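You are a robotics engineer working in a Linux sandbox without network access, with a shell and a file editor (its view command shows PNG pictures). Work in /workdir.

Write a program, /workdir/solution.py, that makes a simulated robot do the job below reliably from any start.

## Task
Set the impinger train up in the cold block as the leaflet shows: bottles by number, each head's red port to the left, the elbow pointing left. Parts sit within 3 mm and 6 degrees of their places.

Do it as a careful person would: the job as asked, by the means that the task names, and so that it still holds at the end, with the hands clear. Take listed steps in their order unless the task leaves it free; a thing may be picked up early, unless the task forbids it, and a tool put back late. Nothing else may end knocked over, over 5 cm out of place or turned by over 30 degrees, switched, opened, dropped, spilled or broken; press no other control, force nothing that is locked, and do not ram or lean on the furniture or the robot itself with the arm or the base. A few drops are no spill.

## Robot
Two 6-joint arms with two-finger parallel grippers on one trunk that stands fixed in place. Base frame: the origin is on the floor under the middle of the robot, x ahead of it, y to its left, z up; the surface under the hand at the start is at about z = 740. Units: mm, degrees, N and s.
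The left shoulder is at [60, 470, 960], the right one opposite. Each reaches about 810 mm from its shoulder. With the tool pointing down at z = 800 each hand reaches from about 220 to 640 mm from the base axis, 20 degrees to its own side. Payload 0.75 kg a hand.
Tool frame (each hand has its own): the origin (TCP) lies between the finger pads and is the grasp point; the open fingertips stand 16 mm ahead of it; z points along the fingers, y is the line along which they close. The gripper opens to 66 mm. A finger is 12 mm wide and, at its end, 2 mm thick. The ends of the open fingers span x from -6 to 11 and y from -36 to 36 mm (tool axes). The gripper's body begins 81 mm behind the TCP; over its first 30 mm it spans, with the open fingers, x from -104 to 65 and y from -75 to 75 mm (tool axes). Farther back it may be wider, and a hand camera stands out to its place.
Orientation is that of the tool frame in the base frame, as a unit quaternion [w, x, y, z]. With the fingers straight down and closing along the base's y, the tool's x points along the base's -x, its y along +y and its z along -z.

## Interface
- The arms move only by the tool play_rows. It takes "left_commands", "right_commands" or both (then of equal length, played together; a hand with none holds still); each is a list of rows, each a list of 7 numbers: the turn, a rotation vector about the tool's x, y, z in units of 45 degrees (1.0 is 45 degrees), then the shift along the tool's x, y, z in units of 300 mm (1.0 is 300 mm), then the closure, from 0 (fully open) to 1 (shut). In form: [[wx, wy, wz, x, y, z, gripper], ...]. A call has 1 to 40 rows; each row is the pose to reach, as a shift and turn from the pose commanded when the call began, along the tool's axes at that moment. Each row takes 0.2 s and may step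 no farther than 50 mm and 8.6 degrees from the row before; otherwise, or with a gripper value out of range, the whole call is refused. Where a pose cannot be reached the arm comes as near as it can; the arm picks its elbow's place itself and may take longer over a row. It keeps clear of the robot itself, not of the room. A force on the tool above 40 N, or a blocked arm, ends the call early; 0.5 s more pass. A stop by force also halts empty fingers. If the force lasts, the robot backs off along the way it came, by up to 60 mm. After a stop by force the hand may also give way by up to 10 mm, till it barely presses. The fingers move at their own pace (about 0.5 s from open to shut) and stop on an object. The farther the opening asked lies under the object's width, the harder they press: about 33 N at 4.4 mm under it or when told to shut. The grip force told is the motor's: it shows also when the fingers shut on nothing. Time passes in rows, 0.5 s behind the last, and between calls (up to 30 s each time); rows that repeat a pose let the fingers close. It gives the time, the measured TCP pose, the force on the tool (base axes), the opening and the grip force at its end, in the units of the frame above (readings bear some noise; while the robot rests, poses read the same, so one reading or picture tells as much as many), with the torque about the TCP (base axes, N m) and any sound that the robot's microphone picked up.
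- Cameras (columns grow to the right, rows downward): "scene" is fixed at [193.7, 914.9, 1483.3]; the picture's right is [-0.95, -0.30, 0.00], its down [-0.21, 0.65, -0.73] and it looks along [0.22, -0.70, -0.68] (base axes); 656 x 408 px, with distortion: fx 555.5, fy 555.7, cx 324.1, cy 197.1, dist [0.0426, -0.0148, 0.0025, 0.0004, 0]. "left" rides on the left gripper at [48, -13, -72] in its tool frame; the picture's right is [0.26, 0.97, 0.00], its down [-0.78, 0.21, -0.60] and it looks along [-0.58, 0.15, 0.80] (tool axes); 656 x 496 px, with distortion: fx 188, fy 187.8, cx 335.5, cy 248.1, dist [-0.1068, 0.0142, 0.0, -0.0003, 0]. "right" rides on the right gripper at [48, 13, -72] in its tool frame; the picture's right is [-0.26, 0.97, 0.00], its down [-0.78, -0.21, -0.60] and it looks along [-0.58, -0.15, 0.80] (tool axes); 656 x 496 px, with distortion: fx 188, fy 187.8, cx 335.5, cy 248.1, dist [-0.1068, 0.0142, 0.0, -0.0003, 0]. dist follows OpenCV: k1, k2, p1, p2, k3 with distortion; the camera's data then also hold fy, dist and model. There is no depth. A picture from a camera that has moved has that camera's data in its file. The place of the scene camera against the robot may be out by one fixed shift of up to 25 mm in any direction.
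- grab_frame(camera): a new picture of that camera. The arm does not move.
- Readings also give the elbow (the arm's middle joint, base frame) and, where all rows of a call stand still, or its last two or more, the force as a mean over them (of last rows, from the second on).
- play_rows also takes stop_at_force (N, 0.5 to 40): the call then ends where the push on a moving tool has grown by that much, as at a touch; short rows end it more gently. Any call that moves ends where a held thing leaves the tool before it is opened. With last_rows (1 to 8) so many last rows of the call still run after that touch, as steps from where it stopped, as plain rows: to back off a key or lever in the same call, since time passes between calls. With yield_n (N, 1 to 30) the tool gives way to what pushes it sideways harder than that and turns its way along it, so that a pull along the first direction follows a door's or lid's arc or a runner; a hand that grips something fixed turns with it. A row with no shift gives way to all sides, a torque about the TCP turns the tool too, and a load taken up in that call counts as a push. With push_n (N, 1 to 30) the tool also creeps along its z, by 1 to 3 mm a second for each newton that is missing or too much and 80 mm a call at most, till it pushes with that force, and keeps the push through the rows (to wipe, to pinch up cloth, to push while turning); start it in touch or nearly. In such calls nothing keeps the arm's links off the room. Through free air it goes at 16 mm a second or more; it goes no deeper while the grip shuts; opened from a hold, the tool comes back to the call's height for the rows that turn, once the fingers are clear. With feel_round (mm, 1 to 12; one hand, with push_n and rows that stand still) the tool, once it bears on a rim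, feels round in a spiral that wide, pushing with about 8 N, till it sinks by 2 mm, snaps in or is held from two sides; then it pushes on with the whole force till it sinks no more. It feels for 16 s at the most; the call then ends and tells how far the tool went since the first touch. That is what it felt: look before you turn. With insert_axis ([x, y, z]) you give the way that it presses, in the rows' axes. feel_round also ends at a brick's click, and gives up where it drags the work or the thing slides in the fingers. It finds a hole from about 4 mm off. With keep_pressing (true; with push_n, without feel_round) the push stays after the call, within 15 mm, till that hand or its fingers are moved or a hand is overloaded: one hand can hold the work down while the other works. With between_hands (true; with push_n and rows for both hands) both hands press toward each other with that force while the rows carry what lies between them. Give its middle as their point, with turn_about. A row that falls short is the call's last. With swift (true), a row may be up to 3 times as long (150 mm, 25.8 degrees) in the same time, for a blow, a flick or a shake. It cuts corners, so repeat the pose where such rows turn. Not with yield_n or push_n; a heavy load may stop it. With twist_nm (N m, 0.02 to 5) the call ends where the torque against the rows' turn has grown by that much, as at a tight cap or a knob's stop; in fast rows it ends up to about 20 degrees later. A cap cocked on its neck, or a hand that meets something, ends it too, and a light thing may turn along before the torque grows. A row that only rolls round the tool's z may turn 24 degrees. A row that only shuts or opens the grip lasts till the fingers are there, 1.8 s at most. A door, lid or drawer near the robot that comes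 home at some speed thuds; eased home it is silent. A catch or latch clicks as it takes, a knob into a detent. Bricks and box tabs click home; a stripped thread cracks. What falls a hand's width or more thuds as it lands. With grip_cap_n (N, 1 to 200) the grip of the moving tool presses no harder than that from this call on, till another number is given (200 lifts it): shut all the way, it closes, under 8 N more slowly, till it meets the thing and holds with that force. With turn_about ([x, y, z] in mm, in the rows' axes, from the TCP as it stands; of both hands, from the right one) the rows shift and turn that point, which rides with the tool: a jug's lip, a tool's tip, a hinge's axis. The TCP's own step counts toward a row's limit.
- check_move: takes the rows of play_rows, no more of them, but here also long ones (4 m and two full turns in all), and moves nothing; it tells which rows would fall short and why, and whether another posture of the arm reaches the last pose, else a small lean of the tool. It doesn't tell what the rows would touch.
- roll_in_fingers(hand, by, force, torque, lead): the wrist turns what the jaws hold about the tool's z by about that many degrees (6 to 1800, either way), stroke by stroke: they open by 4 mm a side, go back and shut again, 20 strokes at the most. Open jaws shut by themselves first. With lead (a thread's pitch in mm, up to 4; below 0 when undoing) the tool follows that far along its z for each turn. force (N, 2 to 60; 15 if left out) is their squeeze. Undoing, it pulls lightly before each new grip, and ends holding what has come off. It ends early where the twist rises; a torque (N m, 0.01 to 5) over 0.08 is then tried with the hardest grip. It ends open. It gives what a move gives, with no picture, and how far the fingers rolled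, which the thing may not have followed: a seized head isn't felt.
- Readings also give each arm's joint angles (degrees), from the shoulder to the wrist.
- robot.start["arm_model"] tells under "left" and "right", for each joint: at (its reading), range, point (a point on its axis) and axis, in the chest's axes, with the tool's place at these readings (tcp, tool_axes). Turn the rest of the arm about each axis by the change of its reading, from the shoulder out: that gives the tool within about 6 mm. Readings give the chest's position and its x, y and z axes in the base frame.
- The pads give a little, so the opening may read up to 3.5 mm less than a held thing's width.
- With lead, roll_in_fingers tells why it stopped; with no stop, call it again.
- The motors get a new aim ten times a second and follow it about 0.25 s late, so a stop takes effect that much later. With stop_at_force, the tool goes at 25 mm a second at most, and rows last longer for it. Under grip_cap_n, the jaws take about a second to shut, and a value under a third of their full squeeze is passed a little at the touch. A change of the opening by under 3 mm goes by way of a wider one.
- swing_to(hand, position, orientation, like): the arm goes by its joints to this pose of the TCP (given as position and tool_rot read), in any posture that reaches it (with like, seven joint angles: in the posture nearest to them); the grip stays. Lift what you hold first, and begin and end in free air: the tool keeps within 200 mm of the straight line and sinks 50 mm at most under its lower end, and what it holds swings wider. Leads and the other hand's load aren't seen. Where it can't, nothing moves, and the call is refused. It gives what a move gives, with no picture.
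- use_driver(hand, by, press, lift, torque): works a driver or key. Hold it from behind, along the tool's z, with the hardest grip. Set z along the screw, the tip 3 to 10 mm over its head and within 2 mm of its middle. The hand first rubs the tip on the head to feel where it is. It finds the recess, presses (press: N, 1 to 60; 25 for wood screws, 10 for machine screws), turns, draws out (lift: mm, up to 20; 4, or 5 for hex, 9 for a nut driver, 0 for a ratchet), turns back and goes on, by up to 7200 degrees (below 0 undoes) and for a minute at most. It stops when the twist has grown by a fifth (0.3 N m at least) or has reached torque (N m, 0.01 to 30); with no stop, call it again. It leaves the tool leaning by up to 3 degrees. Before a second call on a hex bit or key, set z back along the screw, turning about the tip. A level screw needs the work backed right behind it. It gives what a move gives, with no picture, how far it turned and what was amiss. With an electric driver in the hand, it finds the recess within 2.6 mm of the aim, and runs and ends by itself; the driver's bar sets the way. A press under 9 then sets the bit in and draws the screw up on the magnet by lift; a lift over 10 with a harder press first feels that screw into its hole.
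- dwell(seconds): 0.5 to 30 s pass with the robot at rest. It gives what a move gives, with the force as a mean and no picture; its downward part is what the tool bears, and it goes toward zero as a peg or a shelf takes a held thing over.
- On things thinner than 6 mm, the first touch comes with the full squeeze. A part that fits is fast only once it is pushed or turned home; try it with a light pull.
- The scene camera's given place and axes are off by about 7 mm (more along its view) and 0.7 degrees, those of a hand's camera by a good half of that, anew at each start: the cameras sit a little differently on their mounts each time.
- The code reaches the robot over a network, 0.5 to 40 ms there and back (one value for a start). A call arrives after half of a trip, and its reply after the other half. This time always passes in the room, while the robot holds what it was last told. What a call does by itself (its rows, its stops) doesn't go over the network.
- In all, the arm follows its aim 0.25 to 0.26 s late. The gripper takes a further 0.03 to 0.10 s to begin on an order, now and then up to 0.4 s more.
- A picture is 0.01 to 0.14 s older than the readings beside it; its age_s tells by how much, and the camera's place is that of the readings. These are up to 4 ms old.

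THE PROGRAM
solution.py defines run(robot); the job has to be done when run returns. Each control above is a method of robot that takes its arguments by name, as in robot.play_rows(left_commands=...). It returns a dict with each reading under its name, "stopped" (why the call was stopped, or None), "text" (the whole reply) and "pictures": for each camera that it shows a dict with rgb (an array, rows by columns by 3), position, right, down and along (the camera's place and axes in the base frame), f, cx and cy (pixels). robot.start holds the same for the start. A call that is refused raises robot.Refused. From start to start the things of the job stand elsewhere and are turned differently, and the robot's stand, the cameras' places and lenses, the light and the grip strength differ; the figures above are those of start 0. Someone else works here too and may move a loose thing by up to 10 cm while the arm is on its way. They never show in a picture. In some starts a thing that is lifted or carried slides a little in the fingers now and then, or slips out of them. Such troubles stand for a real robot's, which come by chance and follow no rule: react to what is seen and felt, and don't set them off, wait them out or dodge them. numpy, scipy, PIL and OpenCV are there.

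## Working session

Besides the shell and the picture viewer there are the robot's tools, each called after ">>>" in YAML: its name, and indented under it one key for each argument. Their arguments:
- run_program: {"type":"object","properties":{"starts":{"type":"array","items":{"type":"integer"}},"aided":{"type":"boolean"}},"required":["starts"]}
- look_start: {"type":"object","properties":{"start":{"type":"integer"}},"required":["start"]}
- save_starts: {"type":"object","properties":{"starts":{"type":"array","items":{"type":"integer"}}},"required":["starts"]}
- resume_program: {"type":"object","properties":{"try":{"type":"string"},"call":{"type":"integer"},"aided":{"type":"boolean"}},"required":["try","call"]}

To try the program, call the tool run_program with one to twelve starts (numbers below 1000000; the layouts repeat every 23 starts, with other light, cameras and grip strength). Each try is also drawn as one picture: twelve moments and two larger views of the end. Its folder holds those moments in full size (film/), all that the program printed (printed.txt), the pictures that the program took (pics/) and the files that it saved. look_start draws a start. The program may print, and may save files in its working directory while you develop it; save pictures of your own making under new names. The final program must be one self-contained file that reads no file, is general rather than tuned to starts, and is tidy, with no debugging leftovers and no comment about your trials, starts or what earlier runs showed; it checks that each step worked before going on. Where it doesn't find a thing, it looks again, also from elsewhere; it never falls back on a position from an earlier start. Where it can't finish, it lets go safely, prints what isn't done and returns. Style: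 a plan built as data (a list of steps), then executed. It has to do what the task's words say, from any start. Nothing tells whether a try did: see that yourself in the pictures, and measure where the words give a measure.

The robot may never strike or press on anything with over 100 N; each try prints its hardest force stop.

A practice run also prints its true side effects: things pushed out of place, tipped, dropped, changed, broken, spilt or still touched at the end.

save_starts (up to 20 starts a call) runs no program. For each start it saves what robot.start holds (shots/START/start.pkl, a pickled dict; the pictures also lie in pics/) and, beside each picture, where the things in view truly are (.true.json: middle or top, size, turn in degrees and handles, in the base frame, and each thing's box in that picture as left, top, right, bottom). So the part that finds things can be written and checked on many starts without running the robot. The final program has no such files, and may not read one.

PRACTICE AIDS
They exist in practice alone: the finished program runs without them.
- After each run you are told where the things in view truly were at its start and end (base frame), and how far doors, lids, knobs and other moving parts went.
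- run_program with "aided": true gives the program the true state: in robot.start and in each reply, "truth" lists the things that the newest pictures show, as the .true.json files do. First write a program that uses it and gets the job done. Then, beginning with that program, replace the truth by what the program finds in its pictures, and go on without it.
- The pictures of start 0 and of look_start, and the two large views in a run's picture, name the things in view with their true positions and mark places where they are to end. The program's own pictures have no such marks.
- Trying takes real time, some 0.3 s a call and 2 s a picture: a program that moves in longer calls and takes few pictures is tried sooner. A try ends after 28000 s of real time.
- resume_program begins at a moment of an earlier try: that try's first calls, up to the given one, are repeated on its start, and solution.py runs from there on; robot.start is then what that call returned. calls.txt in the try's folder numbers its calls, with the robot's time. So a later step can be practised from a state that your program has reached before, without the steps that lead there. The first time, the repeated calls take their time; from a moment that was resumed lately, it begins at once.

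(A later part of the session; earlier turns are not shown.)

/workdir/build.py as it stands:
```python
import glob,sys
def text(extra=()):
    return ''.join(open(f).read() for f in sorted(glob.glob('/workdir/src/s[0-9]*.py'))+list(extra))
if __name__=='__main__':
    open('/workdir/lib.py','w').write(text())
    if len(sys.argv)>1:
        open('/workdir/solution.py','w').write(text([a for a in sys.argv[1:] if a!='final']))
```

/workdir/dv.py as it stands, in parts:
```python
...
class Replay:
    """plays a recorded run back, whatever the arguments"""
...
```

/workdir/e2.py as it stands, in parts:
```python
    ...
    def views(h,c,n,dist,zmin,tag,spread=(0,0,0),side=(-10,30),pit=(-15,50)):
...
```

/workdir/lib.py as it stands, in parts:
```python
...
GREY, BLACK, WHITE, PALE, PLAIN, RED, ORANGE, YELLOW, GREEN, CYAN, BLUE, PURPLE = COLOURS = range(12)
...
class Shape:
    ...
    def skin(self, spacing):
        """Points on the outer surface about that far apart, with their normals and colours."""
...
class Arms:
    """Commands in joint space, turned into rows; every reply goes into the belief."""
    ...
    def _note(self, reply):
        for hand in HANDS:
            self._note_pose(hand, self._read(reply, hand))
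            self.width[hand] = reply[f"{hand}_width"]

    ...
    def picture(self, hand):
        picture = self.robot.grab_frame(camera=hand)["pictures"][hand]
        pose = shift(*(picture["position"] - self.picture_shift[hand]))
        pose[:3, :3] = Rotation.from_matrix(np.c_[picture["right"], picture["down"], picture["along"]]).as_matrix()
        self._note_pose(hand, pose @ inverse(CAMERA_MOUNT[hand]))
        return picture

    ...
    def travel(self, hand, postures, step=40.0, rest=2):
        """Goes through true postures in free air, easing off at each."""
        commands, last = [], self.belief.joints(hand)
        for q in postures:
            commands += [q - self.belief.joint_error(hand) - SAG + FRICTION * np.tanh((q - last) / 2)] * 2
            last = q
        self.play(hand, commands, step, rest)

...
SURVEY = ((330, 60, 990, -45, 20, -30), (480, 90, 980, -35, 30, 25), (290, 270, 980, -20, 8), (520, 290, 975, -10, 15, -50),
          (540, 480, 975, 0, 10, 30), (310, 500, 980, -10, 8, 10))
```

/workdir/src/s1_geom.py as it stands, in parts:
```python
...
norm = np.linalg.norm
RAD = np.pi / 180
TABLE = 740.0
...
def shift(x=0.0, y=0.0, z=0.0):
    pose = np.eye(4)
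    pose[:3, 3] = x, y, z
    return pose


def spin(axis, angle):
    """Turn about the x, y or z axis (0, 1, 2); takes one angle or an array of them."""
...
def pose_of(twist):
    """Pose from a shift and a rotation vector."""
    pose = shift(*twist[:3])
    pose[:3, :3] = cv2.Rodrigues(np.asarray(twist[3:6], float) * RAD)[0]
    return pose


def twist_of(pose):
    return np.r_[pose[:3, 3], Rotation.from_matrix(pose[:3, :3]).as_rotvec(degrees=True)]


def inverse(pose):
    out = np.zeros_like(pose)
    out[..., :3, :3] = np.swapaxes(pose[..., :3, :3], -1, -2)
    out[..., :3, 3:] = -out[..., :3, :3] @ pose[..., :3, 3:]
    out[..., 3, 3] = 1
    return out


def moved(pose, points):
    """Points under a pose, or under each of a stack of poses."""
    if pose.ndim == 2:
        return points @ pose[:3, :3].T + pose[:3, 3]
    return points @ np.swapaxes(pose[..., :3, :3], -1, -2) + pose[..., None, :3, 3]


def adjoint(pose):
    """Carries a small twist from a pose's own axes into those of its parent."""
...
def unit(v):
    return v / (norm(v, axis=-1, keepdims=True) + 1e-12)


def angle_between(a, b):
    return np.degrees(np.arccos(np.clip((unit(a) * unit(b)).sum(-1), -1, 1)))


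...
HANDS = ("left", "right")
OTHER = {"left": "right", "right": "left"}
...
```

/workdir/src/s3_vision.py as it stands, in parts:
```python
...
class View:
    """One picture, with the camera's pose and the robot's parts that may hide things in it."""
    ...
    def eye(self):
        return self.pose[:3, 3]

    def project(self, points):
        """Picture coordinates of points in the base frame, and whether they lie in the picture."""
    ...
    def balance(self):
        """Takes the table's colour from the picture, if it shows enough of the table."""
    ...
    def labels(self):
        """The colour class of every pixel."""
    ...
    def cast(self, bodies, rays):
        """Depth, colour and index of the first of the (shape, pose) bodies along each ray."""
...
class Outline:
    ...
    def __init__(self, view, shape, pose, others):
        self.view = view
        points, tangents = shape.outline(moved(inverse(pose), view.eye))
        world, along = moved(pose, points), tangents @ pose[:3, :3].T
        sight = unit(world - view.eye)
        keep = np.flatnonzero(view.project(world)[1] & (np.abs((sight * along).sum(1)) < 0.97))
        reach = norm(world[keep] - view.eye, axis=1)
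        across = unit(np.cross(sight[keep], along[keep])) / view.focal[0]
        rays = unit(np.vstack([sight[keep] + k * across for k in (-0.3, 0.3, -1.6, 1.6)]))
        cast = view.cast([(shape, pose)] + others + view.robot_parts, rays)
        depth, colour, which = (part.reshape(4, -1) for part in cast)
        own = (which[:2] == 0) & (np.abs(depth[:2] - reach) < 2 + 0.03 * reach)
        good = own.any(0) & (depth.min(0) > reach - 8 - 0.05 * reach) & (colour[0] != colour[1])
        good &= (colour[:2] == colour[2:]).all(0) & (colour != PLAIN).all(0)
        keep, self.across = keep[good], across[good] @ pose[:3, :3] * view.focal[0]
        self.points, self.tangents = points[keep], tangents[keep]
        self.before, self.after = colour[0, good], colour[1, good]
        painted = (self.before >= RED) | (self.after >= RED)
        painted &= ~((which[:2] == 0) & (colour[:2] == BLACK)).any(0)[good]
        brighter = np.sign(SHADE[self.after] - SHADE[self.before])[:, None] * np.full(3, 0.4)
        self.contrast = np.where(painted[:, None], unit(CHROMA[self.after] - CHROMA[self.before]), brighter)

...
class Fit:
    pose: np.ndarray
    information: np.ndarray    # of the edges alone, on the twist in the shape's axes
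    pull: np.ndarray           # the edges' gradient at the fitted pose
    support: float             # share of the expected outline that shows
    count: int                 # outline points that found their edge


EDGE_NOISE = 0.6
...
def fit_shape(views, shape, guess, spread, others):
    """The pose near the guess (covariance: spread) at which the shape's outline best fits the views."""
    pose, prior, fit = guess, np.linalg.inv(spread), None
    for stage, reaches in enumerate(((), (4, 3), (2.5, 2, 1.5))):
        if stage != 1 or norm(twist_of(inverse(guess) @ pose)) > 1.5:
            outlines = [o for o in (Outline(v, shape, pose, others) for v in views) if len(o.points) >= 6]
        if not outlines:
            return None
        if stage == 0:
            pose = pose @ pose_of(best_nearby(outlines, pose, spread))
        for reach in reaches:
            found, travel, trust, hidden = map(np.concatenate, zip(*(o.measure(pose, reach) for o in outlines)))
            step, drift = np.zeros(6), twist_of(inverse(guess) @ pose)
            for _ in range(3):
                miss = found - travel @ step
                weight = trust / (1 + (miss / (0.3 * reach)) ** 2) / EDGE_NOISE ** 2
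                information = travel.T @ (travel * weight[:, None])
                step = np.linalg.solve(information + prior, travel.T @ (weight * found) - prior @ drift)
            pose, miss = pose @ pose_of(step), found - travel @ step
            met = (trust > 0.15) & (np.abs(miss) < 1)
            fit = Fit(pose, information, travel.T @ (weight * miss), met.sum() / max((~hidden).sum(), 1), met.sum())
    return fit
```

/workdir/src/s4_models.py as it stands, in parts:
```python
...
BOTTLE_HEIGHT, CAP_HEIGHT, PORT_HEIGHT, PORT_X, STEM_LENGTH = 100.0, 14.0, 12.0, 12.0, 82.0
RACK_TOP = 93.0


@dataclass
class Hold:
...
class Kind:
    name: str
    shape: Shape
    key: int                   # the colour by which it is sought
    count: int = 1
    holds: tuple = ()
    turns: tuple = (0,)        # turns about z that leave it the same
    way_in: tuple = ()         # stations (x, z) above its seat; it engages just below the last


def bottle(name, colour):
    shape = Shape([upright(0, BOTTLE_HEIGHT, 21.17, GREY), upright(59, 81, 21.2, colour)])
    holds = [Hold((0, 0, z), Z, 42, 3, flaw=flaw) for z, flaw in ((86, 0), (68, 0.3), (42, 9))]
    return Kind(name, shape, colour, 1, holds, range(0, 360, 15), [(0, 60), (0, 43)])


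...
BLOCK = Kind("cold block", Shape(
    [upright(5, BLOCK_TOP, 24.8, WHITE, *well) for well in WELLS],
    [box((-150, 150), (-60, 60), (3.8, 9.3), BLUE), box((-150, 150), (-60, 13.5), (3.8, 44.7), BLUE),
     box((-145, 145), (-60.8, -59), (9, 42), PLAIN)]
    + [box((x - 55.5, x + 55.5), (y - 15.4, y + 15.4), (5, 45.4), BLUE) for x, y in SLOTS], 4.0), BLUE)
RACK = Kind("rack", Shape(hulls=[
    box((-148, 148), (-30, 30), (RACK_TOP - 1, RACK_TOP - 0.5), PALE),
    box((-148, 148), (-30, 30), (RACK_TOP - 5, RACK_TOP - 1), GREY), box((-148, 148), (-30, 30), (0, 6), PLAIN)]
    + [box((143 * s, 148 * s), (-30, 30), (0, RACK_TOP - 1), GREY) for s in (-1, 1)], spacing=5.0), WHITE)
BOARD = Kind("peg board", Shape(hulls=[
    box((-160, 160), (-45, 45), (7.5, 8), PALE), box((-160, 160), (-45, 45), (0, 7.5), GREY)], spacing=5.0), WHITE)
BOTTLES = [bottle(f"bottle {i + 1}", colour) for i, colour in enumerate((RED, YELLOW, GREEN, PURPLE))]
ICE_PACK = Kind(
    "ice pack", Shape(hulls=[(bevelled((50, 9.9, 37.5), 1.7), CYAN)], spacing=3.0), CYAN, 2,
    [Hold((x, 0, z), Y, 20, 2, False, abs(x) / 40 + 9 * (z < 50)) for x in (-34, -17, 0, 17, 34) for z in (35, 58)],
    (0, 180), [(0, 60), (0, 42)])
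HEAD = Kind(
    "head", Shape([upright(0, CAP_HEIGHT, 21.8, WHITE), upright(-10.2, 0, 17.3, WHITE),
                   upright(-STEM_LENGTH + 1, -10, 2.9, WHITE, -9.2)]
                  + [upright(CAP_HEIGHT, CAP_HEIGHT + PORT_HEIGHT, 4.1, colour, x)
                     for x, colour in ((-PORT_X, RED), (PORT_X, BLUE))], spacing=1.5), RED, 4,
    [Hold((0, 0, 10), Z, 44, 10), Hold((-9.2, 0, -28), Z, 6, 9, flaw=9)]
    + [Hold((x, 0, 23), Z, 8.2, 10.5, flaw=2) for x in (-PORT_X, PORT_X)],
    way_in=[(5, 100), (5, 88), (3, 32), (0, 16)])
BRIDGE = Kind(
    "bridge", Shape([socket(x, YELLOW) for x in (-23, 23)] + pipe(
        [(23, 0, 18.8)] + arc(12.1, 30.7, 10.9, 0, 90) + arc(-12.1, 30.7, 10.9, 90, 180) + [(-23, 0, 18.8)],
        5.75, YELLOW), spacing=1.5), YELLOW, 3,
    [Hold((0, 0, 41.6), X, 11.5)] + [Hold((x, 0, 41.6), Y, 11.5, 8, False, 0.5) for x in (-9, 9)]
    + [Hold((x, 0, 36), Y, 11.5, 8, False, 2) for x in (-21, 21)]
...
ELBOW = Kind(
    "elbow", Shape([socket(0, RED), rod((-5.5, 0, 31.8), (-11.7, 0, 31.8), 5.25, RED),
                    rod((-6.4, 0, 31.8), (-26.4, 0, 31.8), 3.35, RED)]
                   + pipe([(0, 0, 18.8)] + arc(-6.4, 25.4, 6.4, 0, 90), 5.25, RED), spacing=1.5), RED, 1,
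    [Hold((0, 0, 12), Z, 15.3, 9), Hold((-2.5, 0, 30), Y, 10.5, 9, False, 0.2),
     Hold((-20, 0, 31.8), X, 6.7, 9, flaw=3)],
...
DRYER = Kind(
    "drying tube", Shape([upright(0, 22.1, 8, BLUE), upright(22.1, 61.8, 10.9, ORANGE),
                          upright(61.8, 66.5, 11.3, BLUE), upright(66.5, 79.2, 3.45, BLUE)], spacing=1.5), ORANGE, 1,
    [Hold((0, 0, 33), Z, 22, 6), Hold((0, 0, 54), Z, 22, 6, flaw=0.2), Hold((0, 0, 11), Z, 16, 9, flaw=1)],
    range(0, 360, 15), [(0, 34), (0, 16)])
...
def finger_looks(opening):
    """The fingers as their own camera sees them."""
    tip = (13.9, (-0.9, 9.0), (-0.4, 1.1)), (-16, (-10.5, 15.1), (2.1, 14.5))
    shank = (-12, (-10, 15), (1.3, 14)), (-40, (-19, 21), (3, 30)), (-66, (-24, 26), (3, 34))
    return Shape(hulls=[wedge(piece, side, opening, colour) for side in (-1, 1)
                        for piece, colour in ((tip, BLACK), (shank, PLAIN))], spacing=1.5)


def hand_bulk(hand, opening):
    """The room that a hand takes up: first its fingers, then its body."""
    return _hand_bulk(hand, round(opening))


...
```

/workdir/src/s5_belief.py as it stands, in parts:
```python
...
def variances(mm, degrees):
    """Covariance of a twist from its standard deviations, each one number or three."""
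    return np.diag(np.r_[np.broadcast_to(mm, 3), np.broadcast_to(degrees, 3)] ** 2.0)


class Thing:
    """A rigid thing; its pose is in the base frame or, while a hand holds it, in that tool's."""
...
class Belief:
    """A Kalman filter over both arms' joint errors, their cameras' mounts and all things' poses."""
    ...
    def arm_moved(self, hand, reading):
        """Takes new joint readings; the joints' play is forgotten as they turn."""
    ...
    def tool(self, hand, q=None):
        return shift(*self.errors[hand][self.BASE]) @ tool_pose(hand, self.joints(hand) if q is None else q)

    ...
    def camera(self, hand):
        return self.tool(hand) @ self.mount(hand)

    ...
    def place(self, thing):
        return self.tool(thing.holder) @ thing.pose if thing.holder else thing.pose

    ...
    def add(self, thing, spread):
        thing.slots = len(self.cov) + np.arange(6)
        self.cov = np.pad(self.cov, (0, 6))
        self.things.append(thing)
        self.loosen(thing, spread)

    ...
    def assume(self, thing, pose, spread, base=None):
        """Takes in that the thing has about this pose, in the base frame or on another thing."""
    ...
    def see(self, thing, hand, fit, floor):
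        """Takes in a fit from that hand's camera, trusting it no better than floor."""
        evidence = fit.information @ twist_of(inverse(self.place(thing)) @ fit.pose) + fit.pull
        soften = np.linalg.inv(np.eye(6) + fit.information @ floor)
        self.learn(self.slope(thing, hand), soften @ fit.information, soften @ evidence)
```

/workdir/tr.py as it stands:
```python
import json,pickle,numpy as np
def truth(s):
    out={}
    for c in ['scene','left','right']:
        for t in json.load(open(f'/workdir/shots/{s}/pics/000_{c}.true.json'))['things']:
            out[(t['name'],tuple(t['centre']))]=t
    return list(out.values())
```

View /workdir/v/a.png

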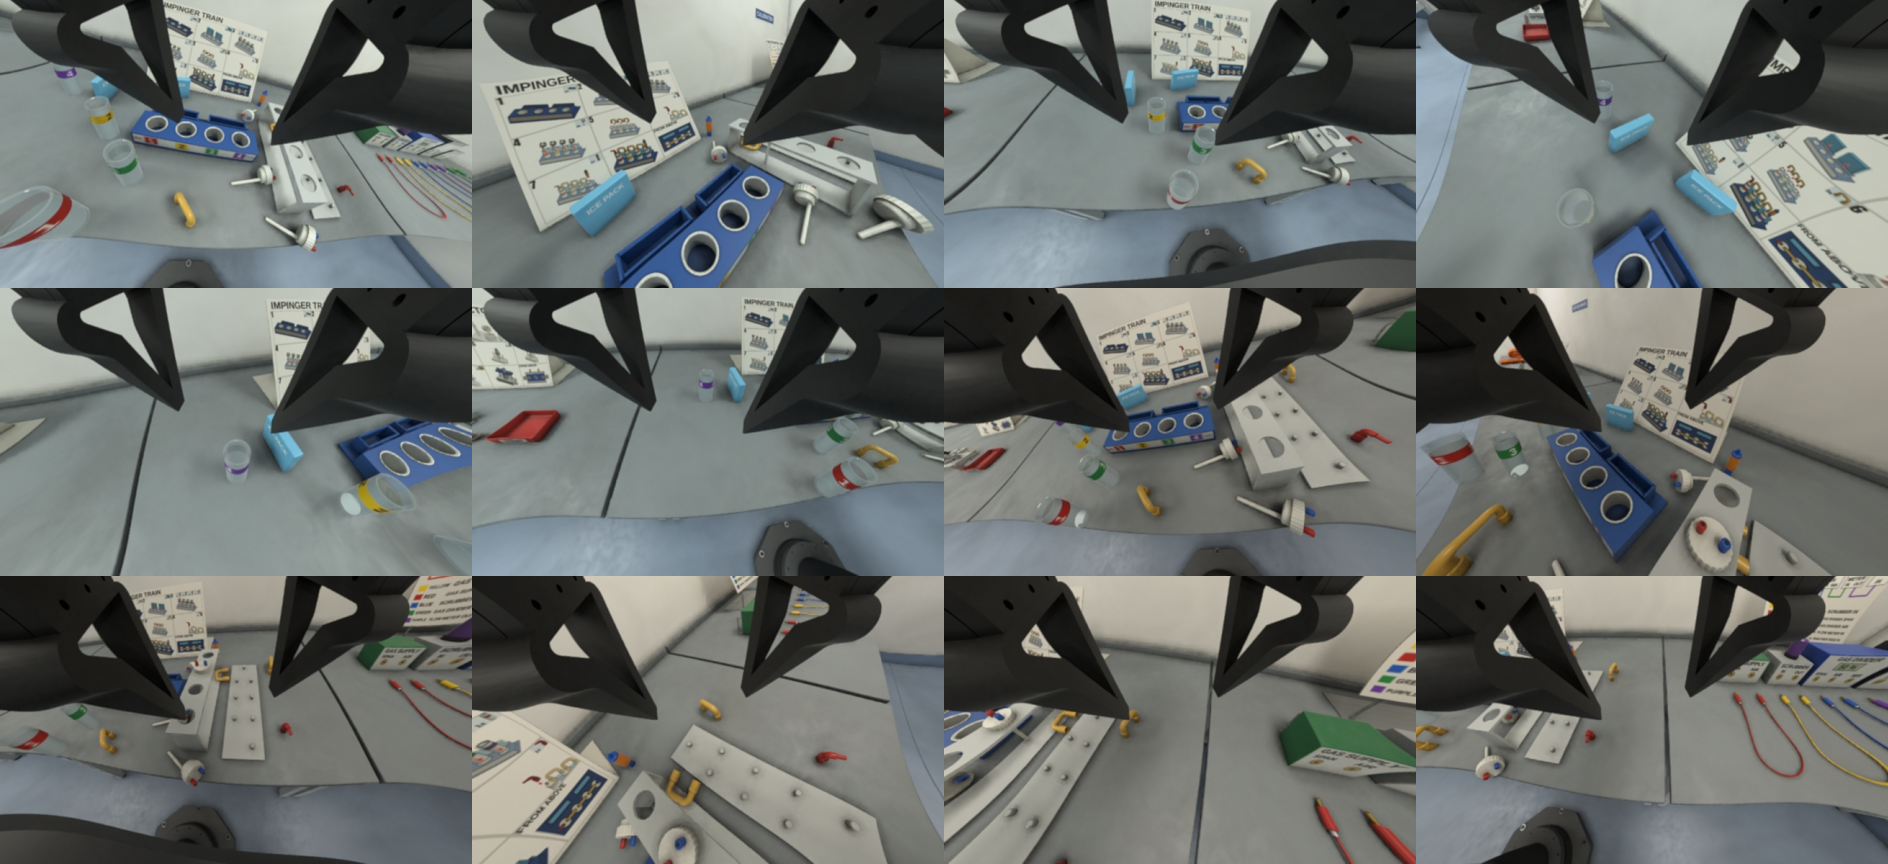

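```bash
cd /workdir; cat > src/s7_search.py <<'E'


# ---------------------------------------------------------------- finding things in pictures

def _merits():
    """What it says for a pose if a surface of one colour (row) shows as another (column)."""
    merit = np.full((len(COLOURS), len(COLOURS)), -0.4)
    merit[:, GREY], merit[:, WHITE], merit[:, BLACK] = -1, -0.7, 0
    np.fill_diagonal(merit, 1)
    merit[WHITE, GREY], merit[ORANGE, YELLOW], merit[YELLOW, ORANGE] = -0.6, 0.3, 0.3
    merit[PALE] = merit[WHITE]
    return merit


MERIT = _merits()
WORKSPACE = (255, 820), (-570, 650)


@functools.lru_cache(maxsize=None)
def marks(shape):
    """Some points of a shape's coloured skin; each colour gets a fair say."""
    points, normals, colours = shape.skin(max(2.5, shape.size / 20))
    chosen, weights = [], []
    for colour in set(colours) - {GREY, PLAIN}:
        own = np.flatnonzero(colours == colour)
        some = np.random.default_rng(0).permutation(own)[:int(7 * len(own) ** 0.5)]
        chosen += list(some)
        weights += [len(own) ** 0.5 / len(some)] * len(some)
    return points[chosen], normals[chosen], colours[chosen], np.array(weights) / sum(weights)


def agreement(views, shape, poses):
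    """For each pose, how well the pictures show the shape's colours where it would have them."""
    points, normals, colours, weights = marks(shape)
    world, facing = moved(poses, points), normals @ np.swapaxes(poses[:, :3, :3], 1, 2)
    score = np.zeros(len(poses))
    for view in views:
        uv, inside = view.project(world)
        column, row = np.moveaxis(np.where(inside[..., None], uv + 0.5, 0).astype(int), -1, 0)
        area = np.maximum((facing * unit(view.eye - world)).sum(-1), 0)
        score += (area * inside * MERIT[colours, view.labels[row, column]]) @ weights
    return 4 * score / len(views)


def climb(views, shape, pose, spread, rounds=4, draws=70):
    """Random search from a pose for better agreement. Returns the agreement and the pose."""
    rng, root = np.random.default_rng(1), np.linalg.cholesky(spread)
    centre = np.zeros(6)
    for scale in 0.6 ** np.arange(rounds):
        twists = centre + scale * rng.normal(size=(draws, 6)) @ root.T * np.linspace(0, 1.3, draws)[:, None] ** 0.5
        scores = agreement(views, shape, pose @ poses_of(twists)) - 0.005 * (np.linalg.solve(root, twists.T) ** 2).sum(0)
        best = np.argsort(-scores)[:4]
        centre = twists[best].mean(0)
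    return scores[best[0]], pose @ pose_of(centre)


def about(pose, point, mm, degrees):
    """Covariance in a pose's axes of errors that are given in base axes about one of its points."""
    carry = adjoint(inverse(pose) @ shift(*moved(pose, point)))
    return carry @ variances(mm, degrees) @ carry.T


def tally(views, colour, heights):
    """On a grid over the table: the points, how many views show the colour there, and their share."""
    xs, ys = (np.arange(*span, 5.0) for span in WORKSPACE)
    grid = np.stack(np.meshgrid(xs, ys, TABLE + np.array(heights), indexing="ij"), -1)
    votes, voters = np.zeros((2, *grid.shape[:3]), np.float32)
    for view in views:
        mask = cv2.dilate((view.labels == colour).astype(np.uint8), np.ones((3, 3), np.uint8)) > 0
        near = np.nonzero(norm(grid - view.eye, axis=-1) < 540)
        uv, inside = view.project(grid[near])
        column, row = np.where(inside[:, None], uv + 0.5, 0).astype(int).T
        votes[near] += inside & mask[row, column]
        voters[near] += inside & (mask | (view.labels != BLACK))[row, column]
    return grid, votes, votes / (voters + 0.7)


def seeds(views, kind, known):
    """Places where several views agree on a kind's colour and no known thing explains it."""
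    points, _, colours = kind.shape.skin(4.0)
    blur = points[(colours == kind.key) | (colours == PALE)].std(0).max() / 8 + 0.7
    grid, votes, share = tally(views, kind.key, kind.heights)
    weight = np.where(votes >= min(2, len(views)), share ** 3, 0)
    some = np.nonzero(weight)
    for shape, pose in known:
        if kind.key in shape.colour:
            weight[some] *= shape.distance(moved(inverse(pose), grid[some])) > 7
    flat = cv2.GaussianBlur(weight.max(2), (0, 0), blur)
    peaks = np.argwhere((flat >= cv2.dilate(flat, np.ones((5, 5), np.uint8))) & (flat > 0.004))
    found = []
    for i, j in sorted(peaks, key=lambda p: -flat[tuple(p)])[:3 + 3 * kind.count]:
        levels = weight[max(i - 2, 0):i + 3, max(j - 2, 0):j + 3].sum((0, 1)) ** 2 + 1e-9
        found.append(np.r_[grid[i, j, 0, :2], grid[i, j, :, 2] @ levels / levels.sum()])
    return found


def clearest(views, point, known, count):
    """The views that show a point nearest and unhidden."""
    def distance(view):
        uv, inside = view.project(point + 14 * np.vstack([np.eye(3), -np.eye(3)]))
        column, row = (uv[inside] + 0.5).astype(int).T
        reach = norm(point - view.eye)
        shown = (view.labels[row, column] != BLACK).sum() / 6
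        shown *= 0.2 + 0.8 * (view.cast(known, unit(point - view.eye)[None])[0][0] > reach - 15)
        return reach / (shown ** 2 + 0.01)
    ranked = sorted((distance(view), i) for i, view in enumerate(views))
    return [views[i] for far, i in ranked[:count] if far < 1100]


def guesses(kind, seed):
    """Every way that a thing may rest with its key colour at the seed."""
    points, _, colours = kind.shape.skin(4.0)
    key = points[(colours == kind.key) | (colours == PALE)].mean(0)
    poses = []
    for rest in kind.rests:
        upright_and_alike = rest[2, 2] > 0.99 and len(kind.turns) > 1
        headings = np.arange(0, kind.turns[1] if upright_and_alike else 360, 15)
        pose = spin(2, headings) @ rest
        pose[:, :2, 3] = seed[:2] - (pose[:, :3, :3] @ key)[:, :2]
        pose[:, 2, 3] = TABLE - (points @ rest[2, :3]).min()
        poses.append(pose)
        above = seed[2] - moved(pose[0], key)[2]
        if kind.holds and above > 5:
            poses.append(shift(z=above) @ pose)
    return np.concatenate(poses), key


def identify(views, kind, seed, known, mm=7.0):
    """The best fit of a kind near a seed, with its merit, or None."""
    poses, key = guesses(kind, seed)
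    loose = ((mm, mm, 3), (5, 5, 7)) if kind.holds else ((4 * mm, 4 * mm, 2), (0.7, 0.7, 6))
    scores = agreement(views, kind.shape, poses)
    starts = []
    for pose in poses[np.argsort(-scores)]:
        if len(starts) < 5 and all(difference(kind, pose, other)[1] > 40 for other in starts):
            starts.append(pose)
    climbed = sorted((climb(views, kind.shape, p, about(p, key, *loose)) for p in starts), key=lambda c: -c[0])
    best = None
    for score, pose in climbed[:3]:
        if score > max(0.1, 0.7 * climbed[0][0]):
            pose = climb(views, kind.shape, pose, about(pose, key, *loose) / 5, 3)[1]
            fit = fit_shape(views, kind.shape, pose, about(pose, key, *loose) / 8, known)
            if fit and (best is None or fit.support + score / 2 > best[0]):
                best = fit.support + score / 2, fit
    return best


def difference(kind, pose, other):
    """Distance and angle between two poses of a thing, leaving out turns that keep it the same."""
    gap = inverse(other) @ pose
    if len(kind.turns) > 2:
        return norm(gap[:3, 3]), angle_between(gap[:3, 2], Z)
    return norm(gap[:3, 3]), min(norm(twist_of(gap @ spin(2, turn))[3:]) for turn in kind.turns)
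E
python - <<'E'
p='src/s1_geom.py'; s=open(p).read()
s=s.replace('''def twist_of(pose):''','''def poses_of(twists):
    poses = np.tile(np.eye(4), (len(twists), 1, 1))
    poses[:, :3, :3], poses[:, :3, 3] = Rotation.from_rotvec(twists[:, 3:], degrees=True).as_matrix(), twists[:, :3]
    return poses


def twist_of(pose):''')
open(p,'w').write(s)
p='src/s4_models.py'; s=open(p).read()
s=s.replace('''    count: int = 1
''','''    heights: tuple             # at which that colour is sought above the table
    count: int = 1
    rests: tuple = (UPRIGHT,)
''')
s=s.replace("RACK_TOP = 93.0\n","RACK_TOP = 93.0\nUPRIGHT, ON_SIDE = np.eye(4), spin(0, 90)\nLOW = (6, 13, 21, 30, 40, 50)\n")
s=s.replace("Kind(name, shape, colour, 1, holds,","Kind(name, shape, colour, (25, 40, 55, 65, 75), 1, (UPRIGHT, ON_SIDE), holds,")
s=s.replace("4.0), BLUE)","4.0), BLUE, (40,))")
s=s.replace("for s in (-1, 1)], spacing=5.0), WHITE)","for s in (-1, 1)], spacing=5.0),\n    WHITE, (RACK_TOP,))").replace("GREY)], spacing=5.0), WHITE)","GREY)], spacing=5.0),\n    WHITE, (8,))")
s=s.replace("CYAN, 2,\n","CYAN, (12, 38, 50), 2,\n    (UPRIGHT, ON_SIDE, spin(1, 90)),\n")
s=s.replace("spacing=1.5), RED, 4,\n","spacing=1.5),\n    RED, LOW + (RACK_TOP + 20,), 4, (UPRIGHT, *(spin(1, 79) @ spin(2, np.arange(0, 360, 30)))),\n")
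s=s.replace("YELLOW, 3,\n","YELLOW, LOW, 3, (UPRIGHT, ON_SIDE),\n").replace("spacing=1.5), RED, 1,\n","spacing=1.5),\n    RED, LOW, 1, (UPRIGHT, ON_SIDE, spin(0, -90)),\n")
s=s.replace("spacing=1.5), ORANGE, 1,\n","spacing=1.5),\n    ORANGE, LOW, 1, (UPRIGHT, ON_SIDE),\n")
open(p,'w').write(s)
E
cat > src/s8_eyes.py <<'E'


# ---------------------------------------------------------------- looking

ON_TABLE = variances((1e3, 1e3, 0.3), (0.05, 0.05, 1e3))


class Eyes:
    """Takes pictures with the hand cameras and keeps the belief in line with them."""

    def __init__(self, arms, belief):
        self.arms, self.belief = arms, belief
        self.grey = dict.fromkeys(HANDS, np.full(3, 120.0, np.float32))

    def bodies(self, without=None):
        return [(t.kind.shape, self.belief.place(t)) for t in self.belief.things if t is not without]

    def of_kind(self, kind):
        return [thing for thing in self.belief.things if thing.kind is kind]

    def shoot(self, hand):
        view = View(self.arms.picture(hand), self.belief.camera(hand))
        view.hand, view.opening, view.grey = hand, self.arms.width[hand], self.grey[hand]
        view.readings = dict(self.belief.reading)
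        view.balance()
        self.grey[hand] = view.grey
        self._aim(view)
        return view

    def _aim(self, view):
        """Gives a view the camera's and the hands' places as now believed."""
        other = OTHER[view.hand]
        view.pose, view.play = self.belief.camera(view.hand), self.belief.errors[view.hand][Belief.PLAY]
        view.robot_parts = [(finger_looks(view.opening), self.belief.tool(view.hand)),
                            (hand_bulk(other, self.arms.width[other]), self.belief.tool(other))]

    def _revisit(self, views, visit):
        """Goes through earlier views as if the arms stood where they were taken."""
        now = dict(self.belief.reading)
        for view in views:
            for hand in HANDS:
                self.belief.arm_moved(hand, view.readings[hand])
            self._aim(view)
            visit(view)
        for hand in HANDS:
            self.belief.arm_moved(hand, now[hand])

    def see_fingers(self, view):
        """Finds how the camera sits on its hand from where it sees the fingertips."""
        fingers = Thing(Kind("fingers", finger_looks(view.opening), BLACK, ()), np.eye(4))
        fingers.holder, view.robot_parts = view.hand, []
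        spread = self.belief.spread(fingers, view.hand)
        fit = fit_shape([view], fingers.kind.shape, self.belief.place(fingers), spread + variances(0.3, 0.1), [])
        if fit and fit.support > 0.8:
            self.belief.see(fingers, view.hand, fit, variances(0.8, 1.0))
        self._aim(view)

    def track(self, view, thing, slack=None):
        """Fits a thing where it is believed to be. True if it is there, False if not, None if out of sight."""
        shape, pose = thing.kind.shape, self.belief.place(thing)
        middle = moved(pose, shape.middle)
        reach = norm(middle - view.eye)
        if reach > 260 + 2 * shape.size or not view.project(moved(pose, marks(shape)[0]))[1].any():
            return None
        spread = 1.5 * self.belief.spread(thing, view.hand) + about(pose, shape.middle, 0.3, 0.2)
        spread = spread if slack is None else slack
        if np.trace(spread[:3, :3]) ** 0.5 + np.trace(spread[3:, 3:]) ** 0.5 * RAD * shape.size > reach / 25:
            pose = climb([view], shape, pose, spread, 5, 120)[1]
            spread = spread / 6
        fit = fit_shape([view], shape, pose, spread, self.bodies(thing))
        self.last_fit = fit
        if fit is None or fit.expected < 25:
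            return None
        if fit.support > 0.6:
            sight = np.r_[(middle - view.eye) @ pose[:3, :3], 0, 0, 0]
            floor = about(pose, shape.middle, 0.1 + reach / 1200, (6 + reach / 20) / shape.size)
            self.belief.see(thing, view.hand, fit, floor + np.outer(sight, sight) * 0.006 ** 2)
            self._aim(view)
        return fit.support > 0.6 if abs(fit.support - 0.5) > 0.1 else None

    def find(self, views, kind, wanted):
        """Adds up to that many things of a kind that the views show and the belief lacks."""
        known, found = self.bodies(), []
        for seed in seeds(views, kind, known):
            clear = clearest(views, seed, known, 4)
            result = identify(clear, kind, seed, known) if clear else None
            if result and result[1].support > 0.5 and result[1].expected > 40:
                found.append(result)
        self.last_found = found
        things = []
        for _, fit in sorted(found, key=lambda f: -f[0]):
            points = moved(fit.pose, marks(kind.shape)[0])
            inside = [(shape.distance(moved(inverse(pose), points)) < 0.5).mean() for shape, pose in self.bodies()]
            if len(things) < wanted and max(inside, default=0) < 0.15:
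                things.append(Thing(kind, fit.pose))
                self.belief.add(things[-1], about(fit.pose, kind.shape.middle, 3, min(6, 200 / kind.shape.size)))
        return things

    def find_block(self, views):
        """Finds the block in single views, as the arms are not yet calibrated, and calibrates them on it."""
        self._revisit([v for hand in HANDS for v in [v for v in views if v.hand == hand][:3]], self.see_fingers)
        for seed in seeds(views, BLOCK, []):
            ranked = clearest(views, seed, [], len(views))
            for view in ranked[:4]:
                result = identify([view], BLOCK, seed, [], 10)
                if result and result[1].support > 0.75 and result[1].count > 150:
                    block = Thing(BLOCK, self._flat(result[1].pose))
                    self.belief.add(block, variances((30, 30, 0.2), (0.03, 0.03, 4)))
                    ranked.sort(key=lambda v: v is not view)
                    self._revisit(ranked, lambda v: self.track(v, block))
                    return block
        return None

    @staticmethod
    def _flat(pose):
        return shift(*pose[:2, 3], TABLE) @ spin(2, np.degrees(np.arctan2(pose[1, 0], pose[0, 0])))

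    def find_all(self, views):
        """Looks for all that the belief lacks; the larger things calibrate the arms for the smaller."""
        for group in ([RACK, BOARD, ICE_PACK] + BOTTLES, [DRYER, ELBOW, BRIDGE, HEAD]):
            self._revisit(views, lambda view: None)
            things = []
            for kind in group:
                lacking = kind.count - len(self.of_kind(kind))
                things += self.find(views, kind, lacking) if lacking else []
            for thing in things:
                if not thing.kind.holds:
                    self.belief.assume(thing, self._flat(thing.pose), ON_TABLE * 4)
            self._revisit(views, lambda view: [self.track(view, thing) for thing in things])
E
python - <<'E'
p='src/s3_vision.py'; s=open(p).read()
s=s.replace("    count: int                 # outline points that found their edge\n","    count: int                 # outline points that found their edge\n    expected: int              # those that should have\n")
s=s.replace("""            fit = Fit(pose, information, travel.T @ (weight * miss), met.sum() / max((~hidden).sum(), 1), met.sum())
""","""            say = np.concatenate([o.say for o in outlines]) * ~hidden
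            fit = Fit(pose, information, travel.T @ (weight * miss), met @ say / (say.sum() + 1e-9),
                      met.sum(), (~hidden).sum())
""")
s=s.replace("""        brighter = np.sign""","""        self.say = np.where(painted, 1.0, 0.25)
        brighter = np.sign""")
open(p,'w').write(s)
E
cat > c1.py <<'E'
from dv import *
import tr
def survey(folder):
    R=Replay(folder); B=Belief(); A=Arms(R,B); E=Eyes(A,B); V=[]
    for i,(name,k,r) in enumerate(R.log):
        if name in('swing_to','play_rows'): A._note(r)
        if name=='grab_frame':
            R.i=i-1; V.append(E.shoot(k['camera']))
            if len(V)==2*len(SURVEY): break
    return B,A,E,V
NAME={'cold block':BLOCK,'ice pack':ICE_PACK,'impinger head':HEAD,'bridge tube':BRIDGE,'inlet elbow':ELBOW,'drying tube':DRYER,**{c+' impinger bottle':b for c,b in zip(('red','yellow','green','purple'),BOTTLES)}}
MID={BLOCK:(0,0,23.4),HEAD:(0,0,-28.5),BRIDGE:(0,0,25),ELBOW:(-10,0,19),DRYER:(0,0,40),ICE_PACK:(0,0,37.5),**{b:(0,0,50) for b in BOTTLES}}
def compare(B,truth,lim=4):
    out=[]; errs=[]
    for t in truth:
        k=NAME[t['name']]; c=[(norm(moved(B.place(x),np.array(MID[k],float))-t['centre']),i) for i,x in enumerate(B.things) if x.kind is k]
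        if not c: out.append('MISSING %s'%k.name); continue
        e,i=min(c); P=B.place(B.things[i]); tilt=angle_between(P[:3,2],Z); yaw=np.degrees(np.arctan2(P[1,0],P[0,0])); m=(k.turns+(360,))[1] if len(k.turns)<3 else 1
        dy=(yaw-t['yaw']+m/2)%m-m/2 if t['tilt']<30 else 0; errs.append(e)
        if e>lim or abs(tilt-t['tilt'])>6 or abs(dy)>6: out.append('%s@%s e=%.0f tilt %.0f/%d dyaw %.0f'%(k.name,t['centre'][:2],e,tilt,t['tilt'],dy))
    return 'med %.1f '%np.median(errs)+'; '.join(out)
if __name__=='__main__':
  for f in sys.argv[1:]:
    s=int(f.split('start')[1]); t=time.time(); B,A,E,V=survey(f)
    b=E.find_block(V); t1=time.time()-t
    if not b: print(s,'NO BLOCK'); continue
    E.find_all(V); print(s,'%.1f %.1f'%(t1,time.time()-t),compare(B,tr.truth(s%23)),[k.name for k in(RACK,BOARD) if not E.of_kind(k)],flush=True)
    pickle.dump((B.errors,[(x.kind.name,x.pose) for x in B.things]),open('scenes/%d.pkl'%s,'wb'))
E
mkdir -p scenes; export OMP_NUM_THREADS=1; python build.py; python c1.py runs/011_start{0,4,5}
```

```text
0 NO BLOCK
4 0.9 14.4 med 7.6 cold block@[505.0, 65.0] e=7 tilt 0/0 dyaw 0; bottle 1@[286.0, 237.0] e=5 tilt 1/0 dyaw -0; bottle 2@[456.0, 279.0] e=7 tilt 1/0 dyaw -0; bottle 3@[370.0, 183.0] e=7 tilt 2/0 dyaw 0; bottle 4@[571.0, 465.0] e=7 tilt 2/0 dyaw -0; head@[297.0, -148.0] e=9 tilt 78/79 dyaw 0; head@[402.0, -76.0] e=120 tilt 78/76 dyaw 0; head@[510.0, -160.0] e=155 tilt 80/0 dyaw -41; head@[638.0, -106.0] e=9 tilt 80/79 dyaw 0; bridge@[322.0, 67.0] e=8 tilt 1/0 dyaw 0; bridge@[621.0, -363.0] e=9 tilt 2/0 dyaw 0; bridge@[581.0, -193.0] e=8 tilt 88/90 dyaw 0; elbow@[374.0, -368.0] e=8 tilt 1/0 dyaw 0; drying tube@[724.0, -155.0] e=7 tilt 2/0 dyaw -0; ice pack@[596.0, 366.0] e=7 tilt 0/0 dyaw -0; ice pack@[657.0, 182.0] e=7 tilt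 1/0 dyaw -0 []
5 1.3 14.0 med 8.6 cold block@[495.0, 120.0] e=8 tilt 0/0 dyaw -0; bottle 1@[351.0, 469.0] e=11 tilt 1/0 dyaw -0; bottle 2@[484.0, 347.0] e=10 tilt 0/0 dyaw 0; bottle 3@[345.0, 307.0] e=9 tilt 0/0 dyaw 0; bottle 4@[575.0, 347.0] e=12 tilt 1/0 dyaw 0; head@[288.0, -118.0] e=6 tilt 78/79 dyaw 0; head@[418.0, -63.0] e=7 tilt 83/83 dyaw 0; head@[561.0, -80.0] e=137 tilt 83/88 dyaw 0; head@[609.0, -63.0] e=184 tilt 83/83 dyaw 0; bridge@[718.0, -282.0] e=8 tilt 1/0 dyaw -2; bridge@[532.0, -292.0] e=6 tilt 1/0 dyaw 0; bridge@[376.0, -230.0] e=7 tilt 2/0 dyaw 0; elbow@[294.0, -315.0] e=6 tilt 1/0 dyaw -1; drying tube@[628.0, -350.0] e=8 tilt 0/0 dyaw 0; ice pack@[597.0, 485.0] e=13 tilt 0/0 dyaw -0; ice pack@[642.0, 342.0] e=13 tilt 0/0 dyaw -1 []
```

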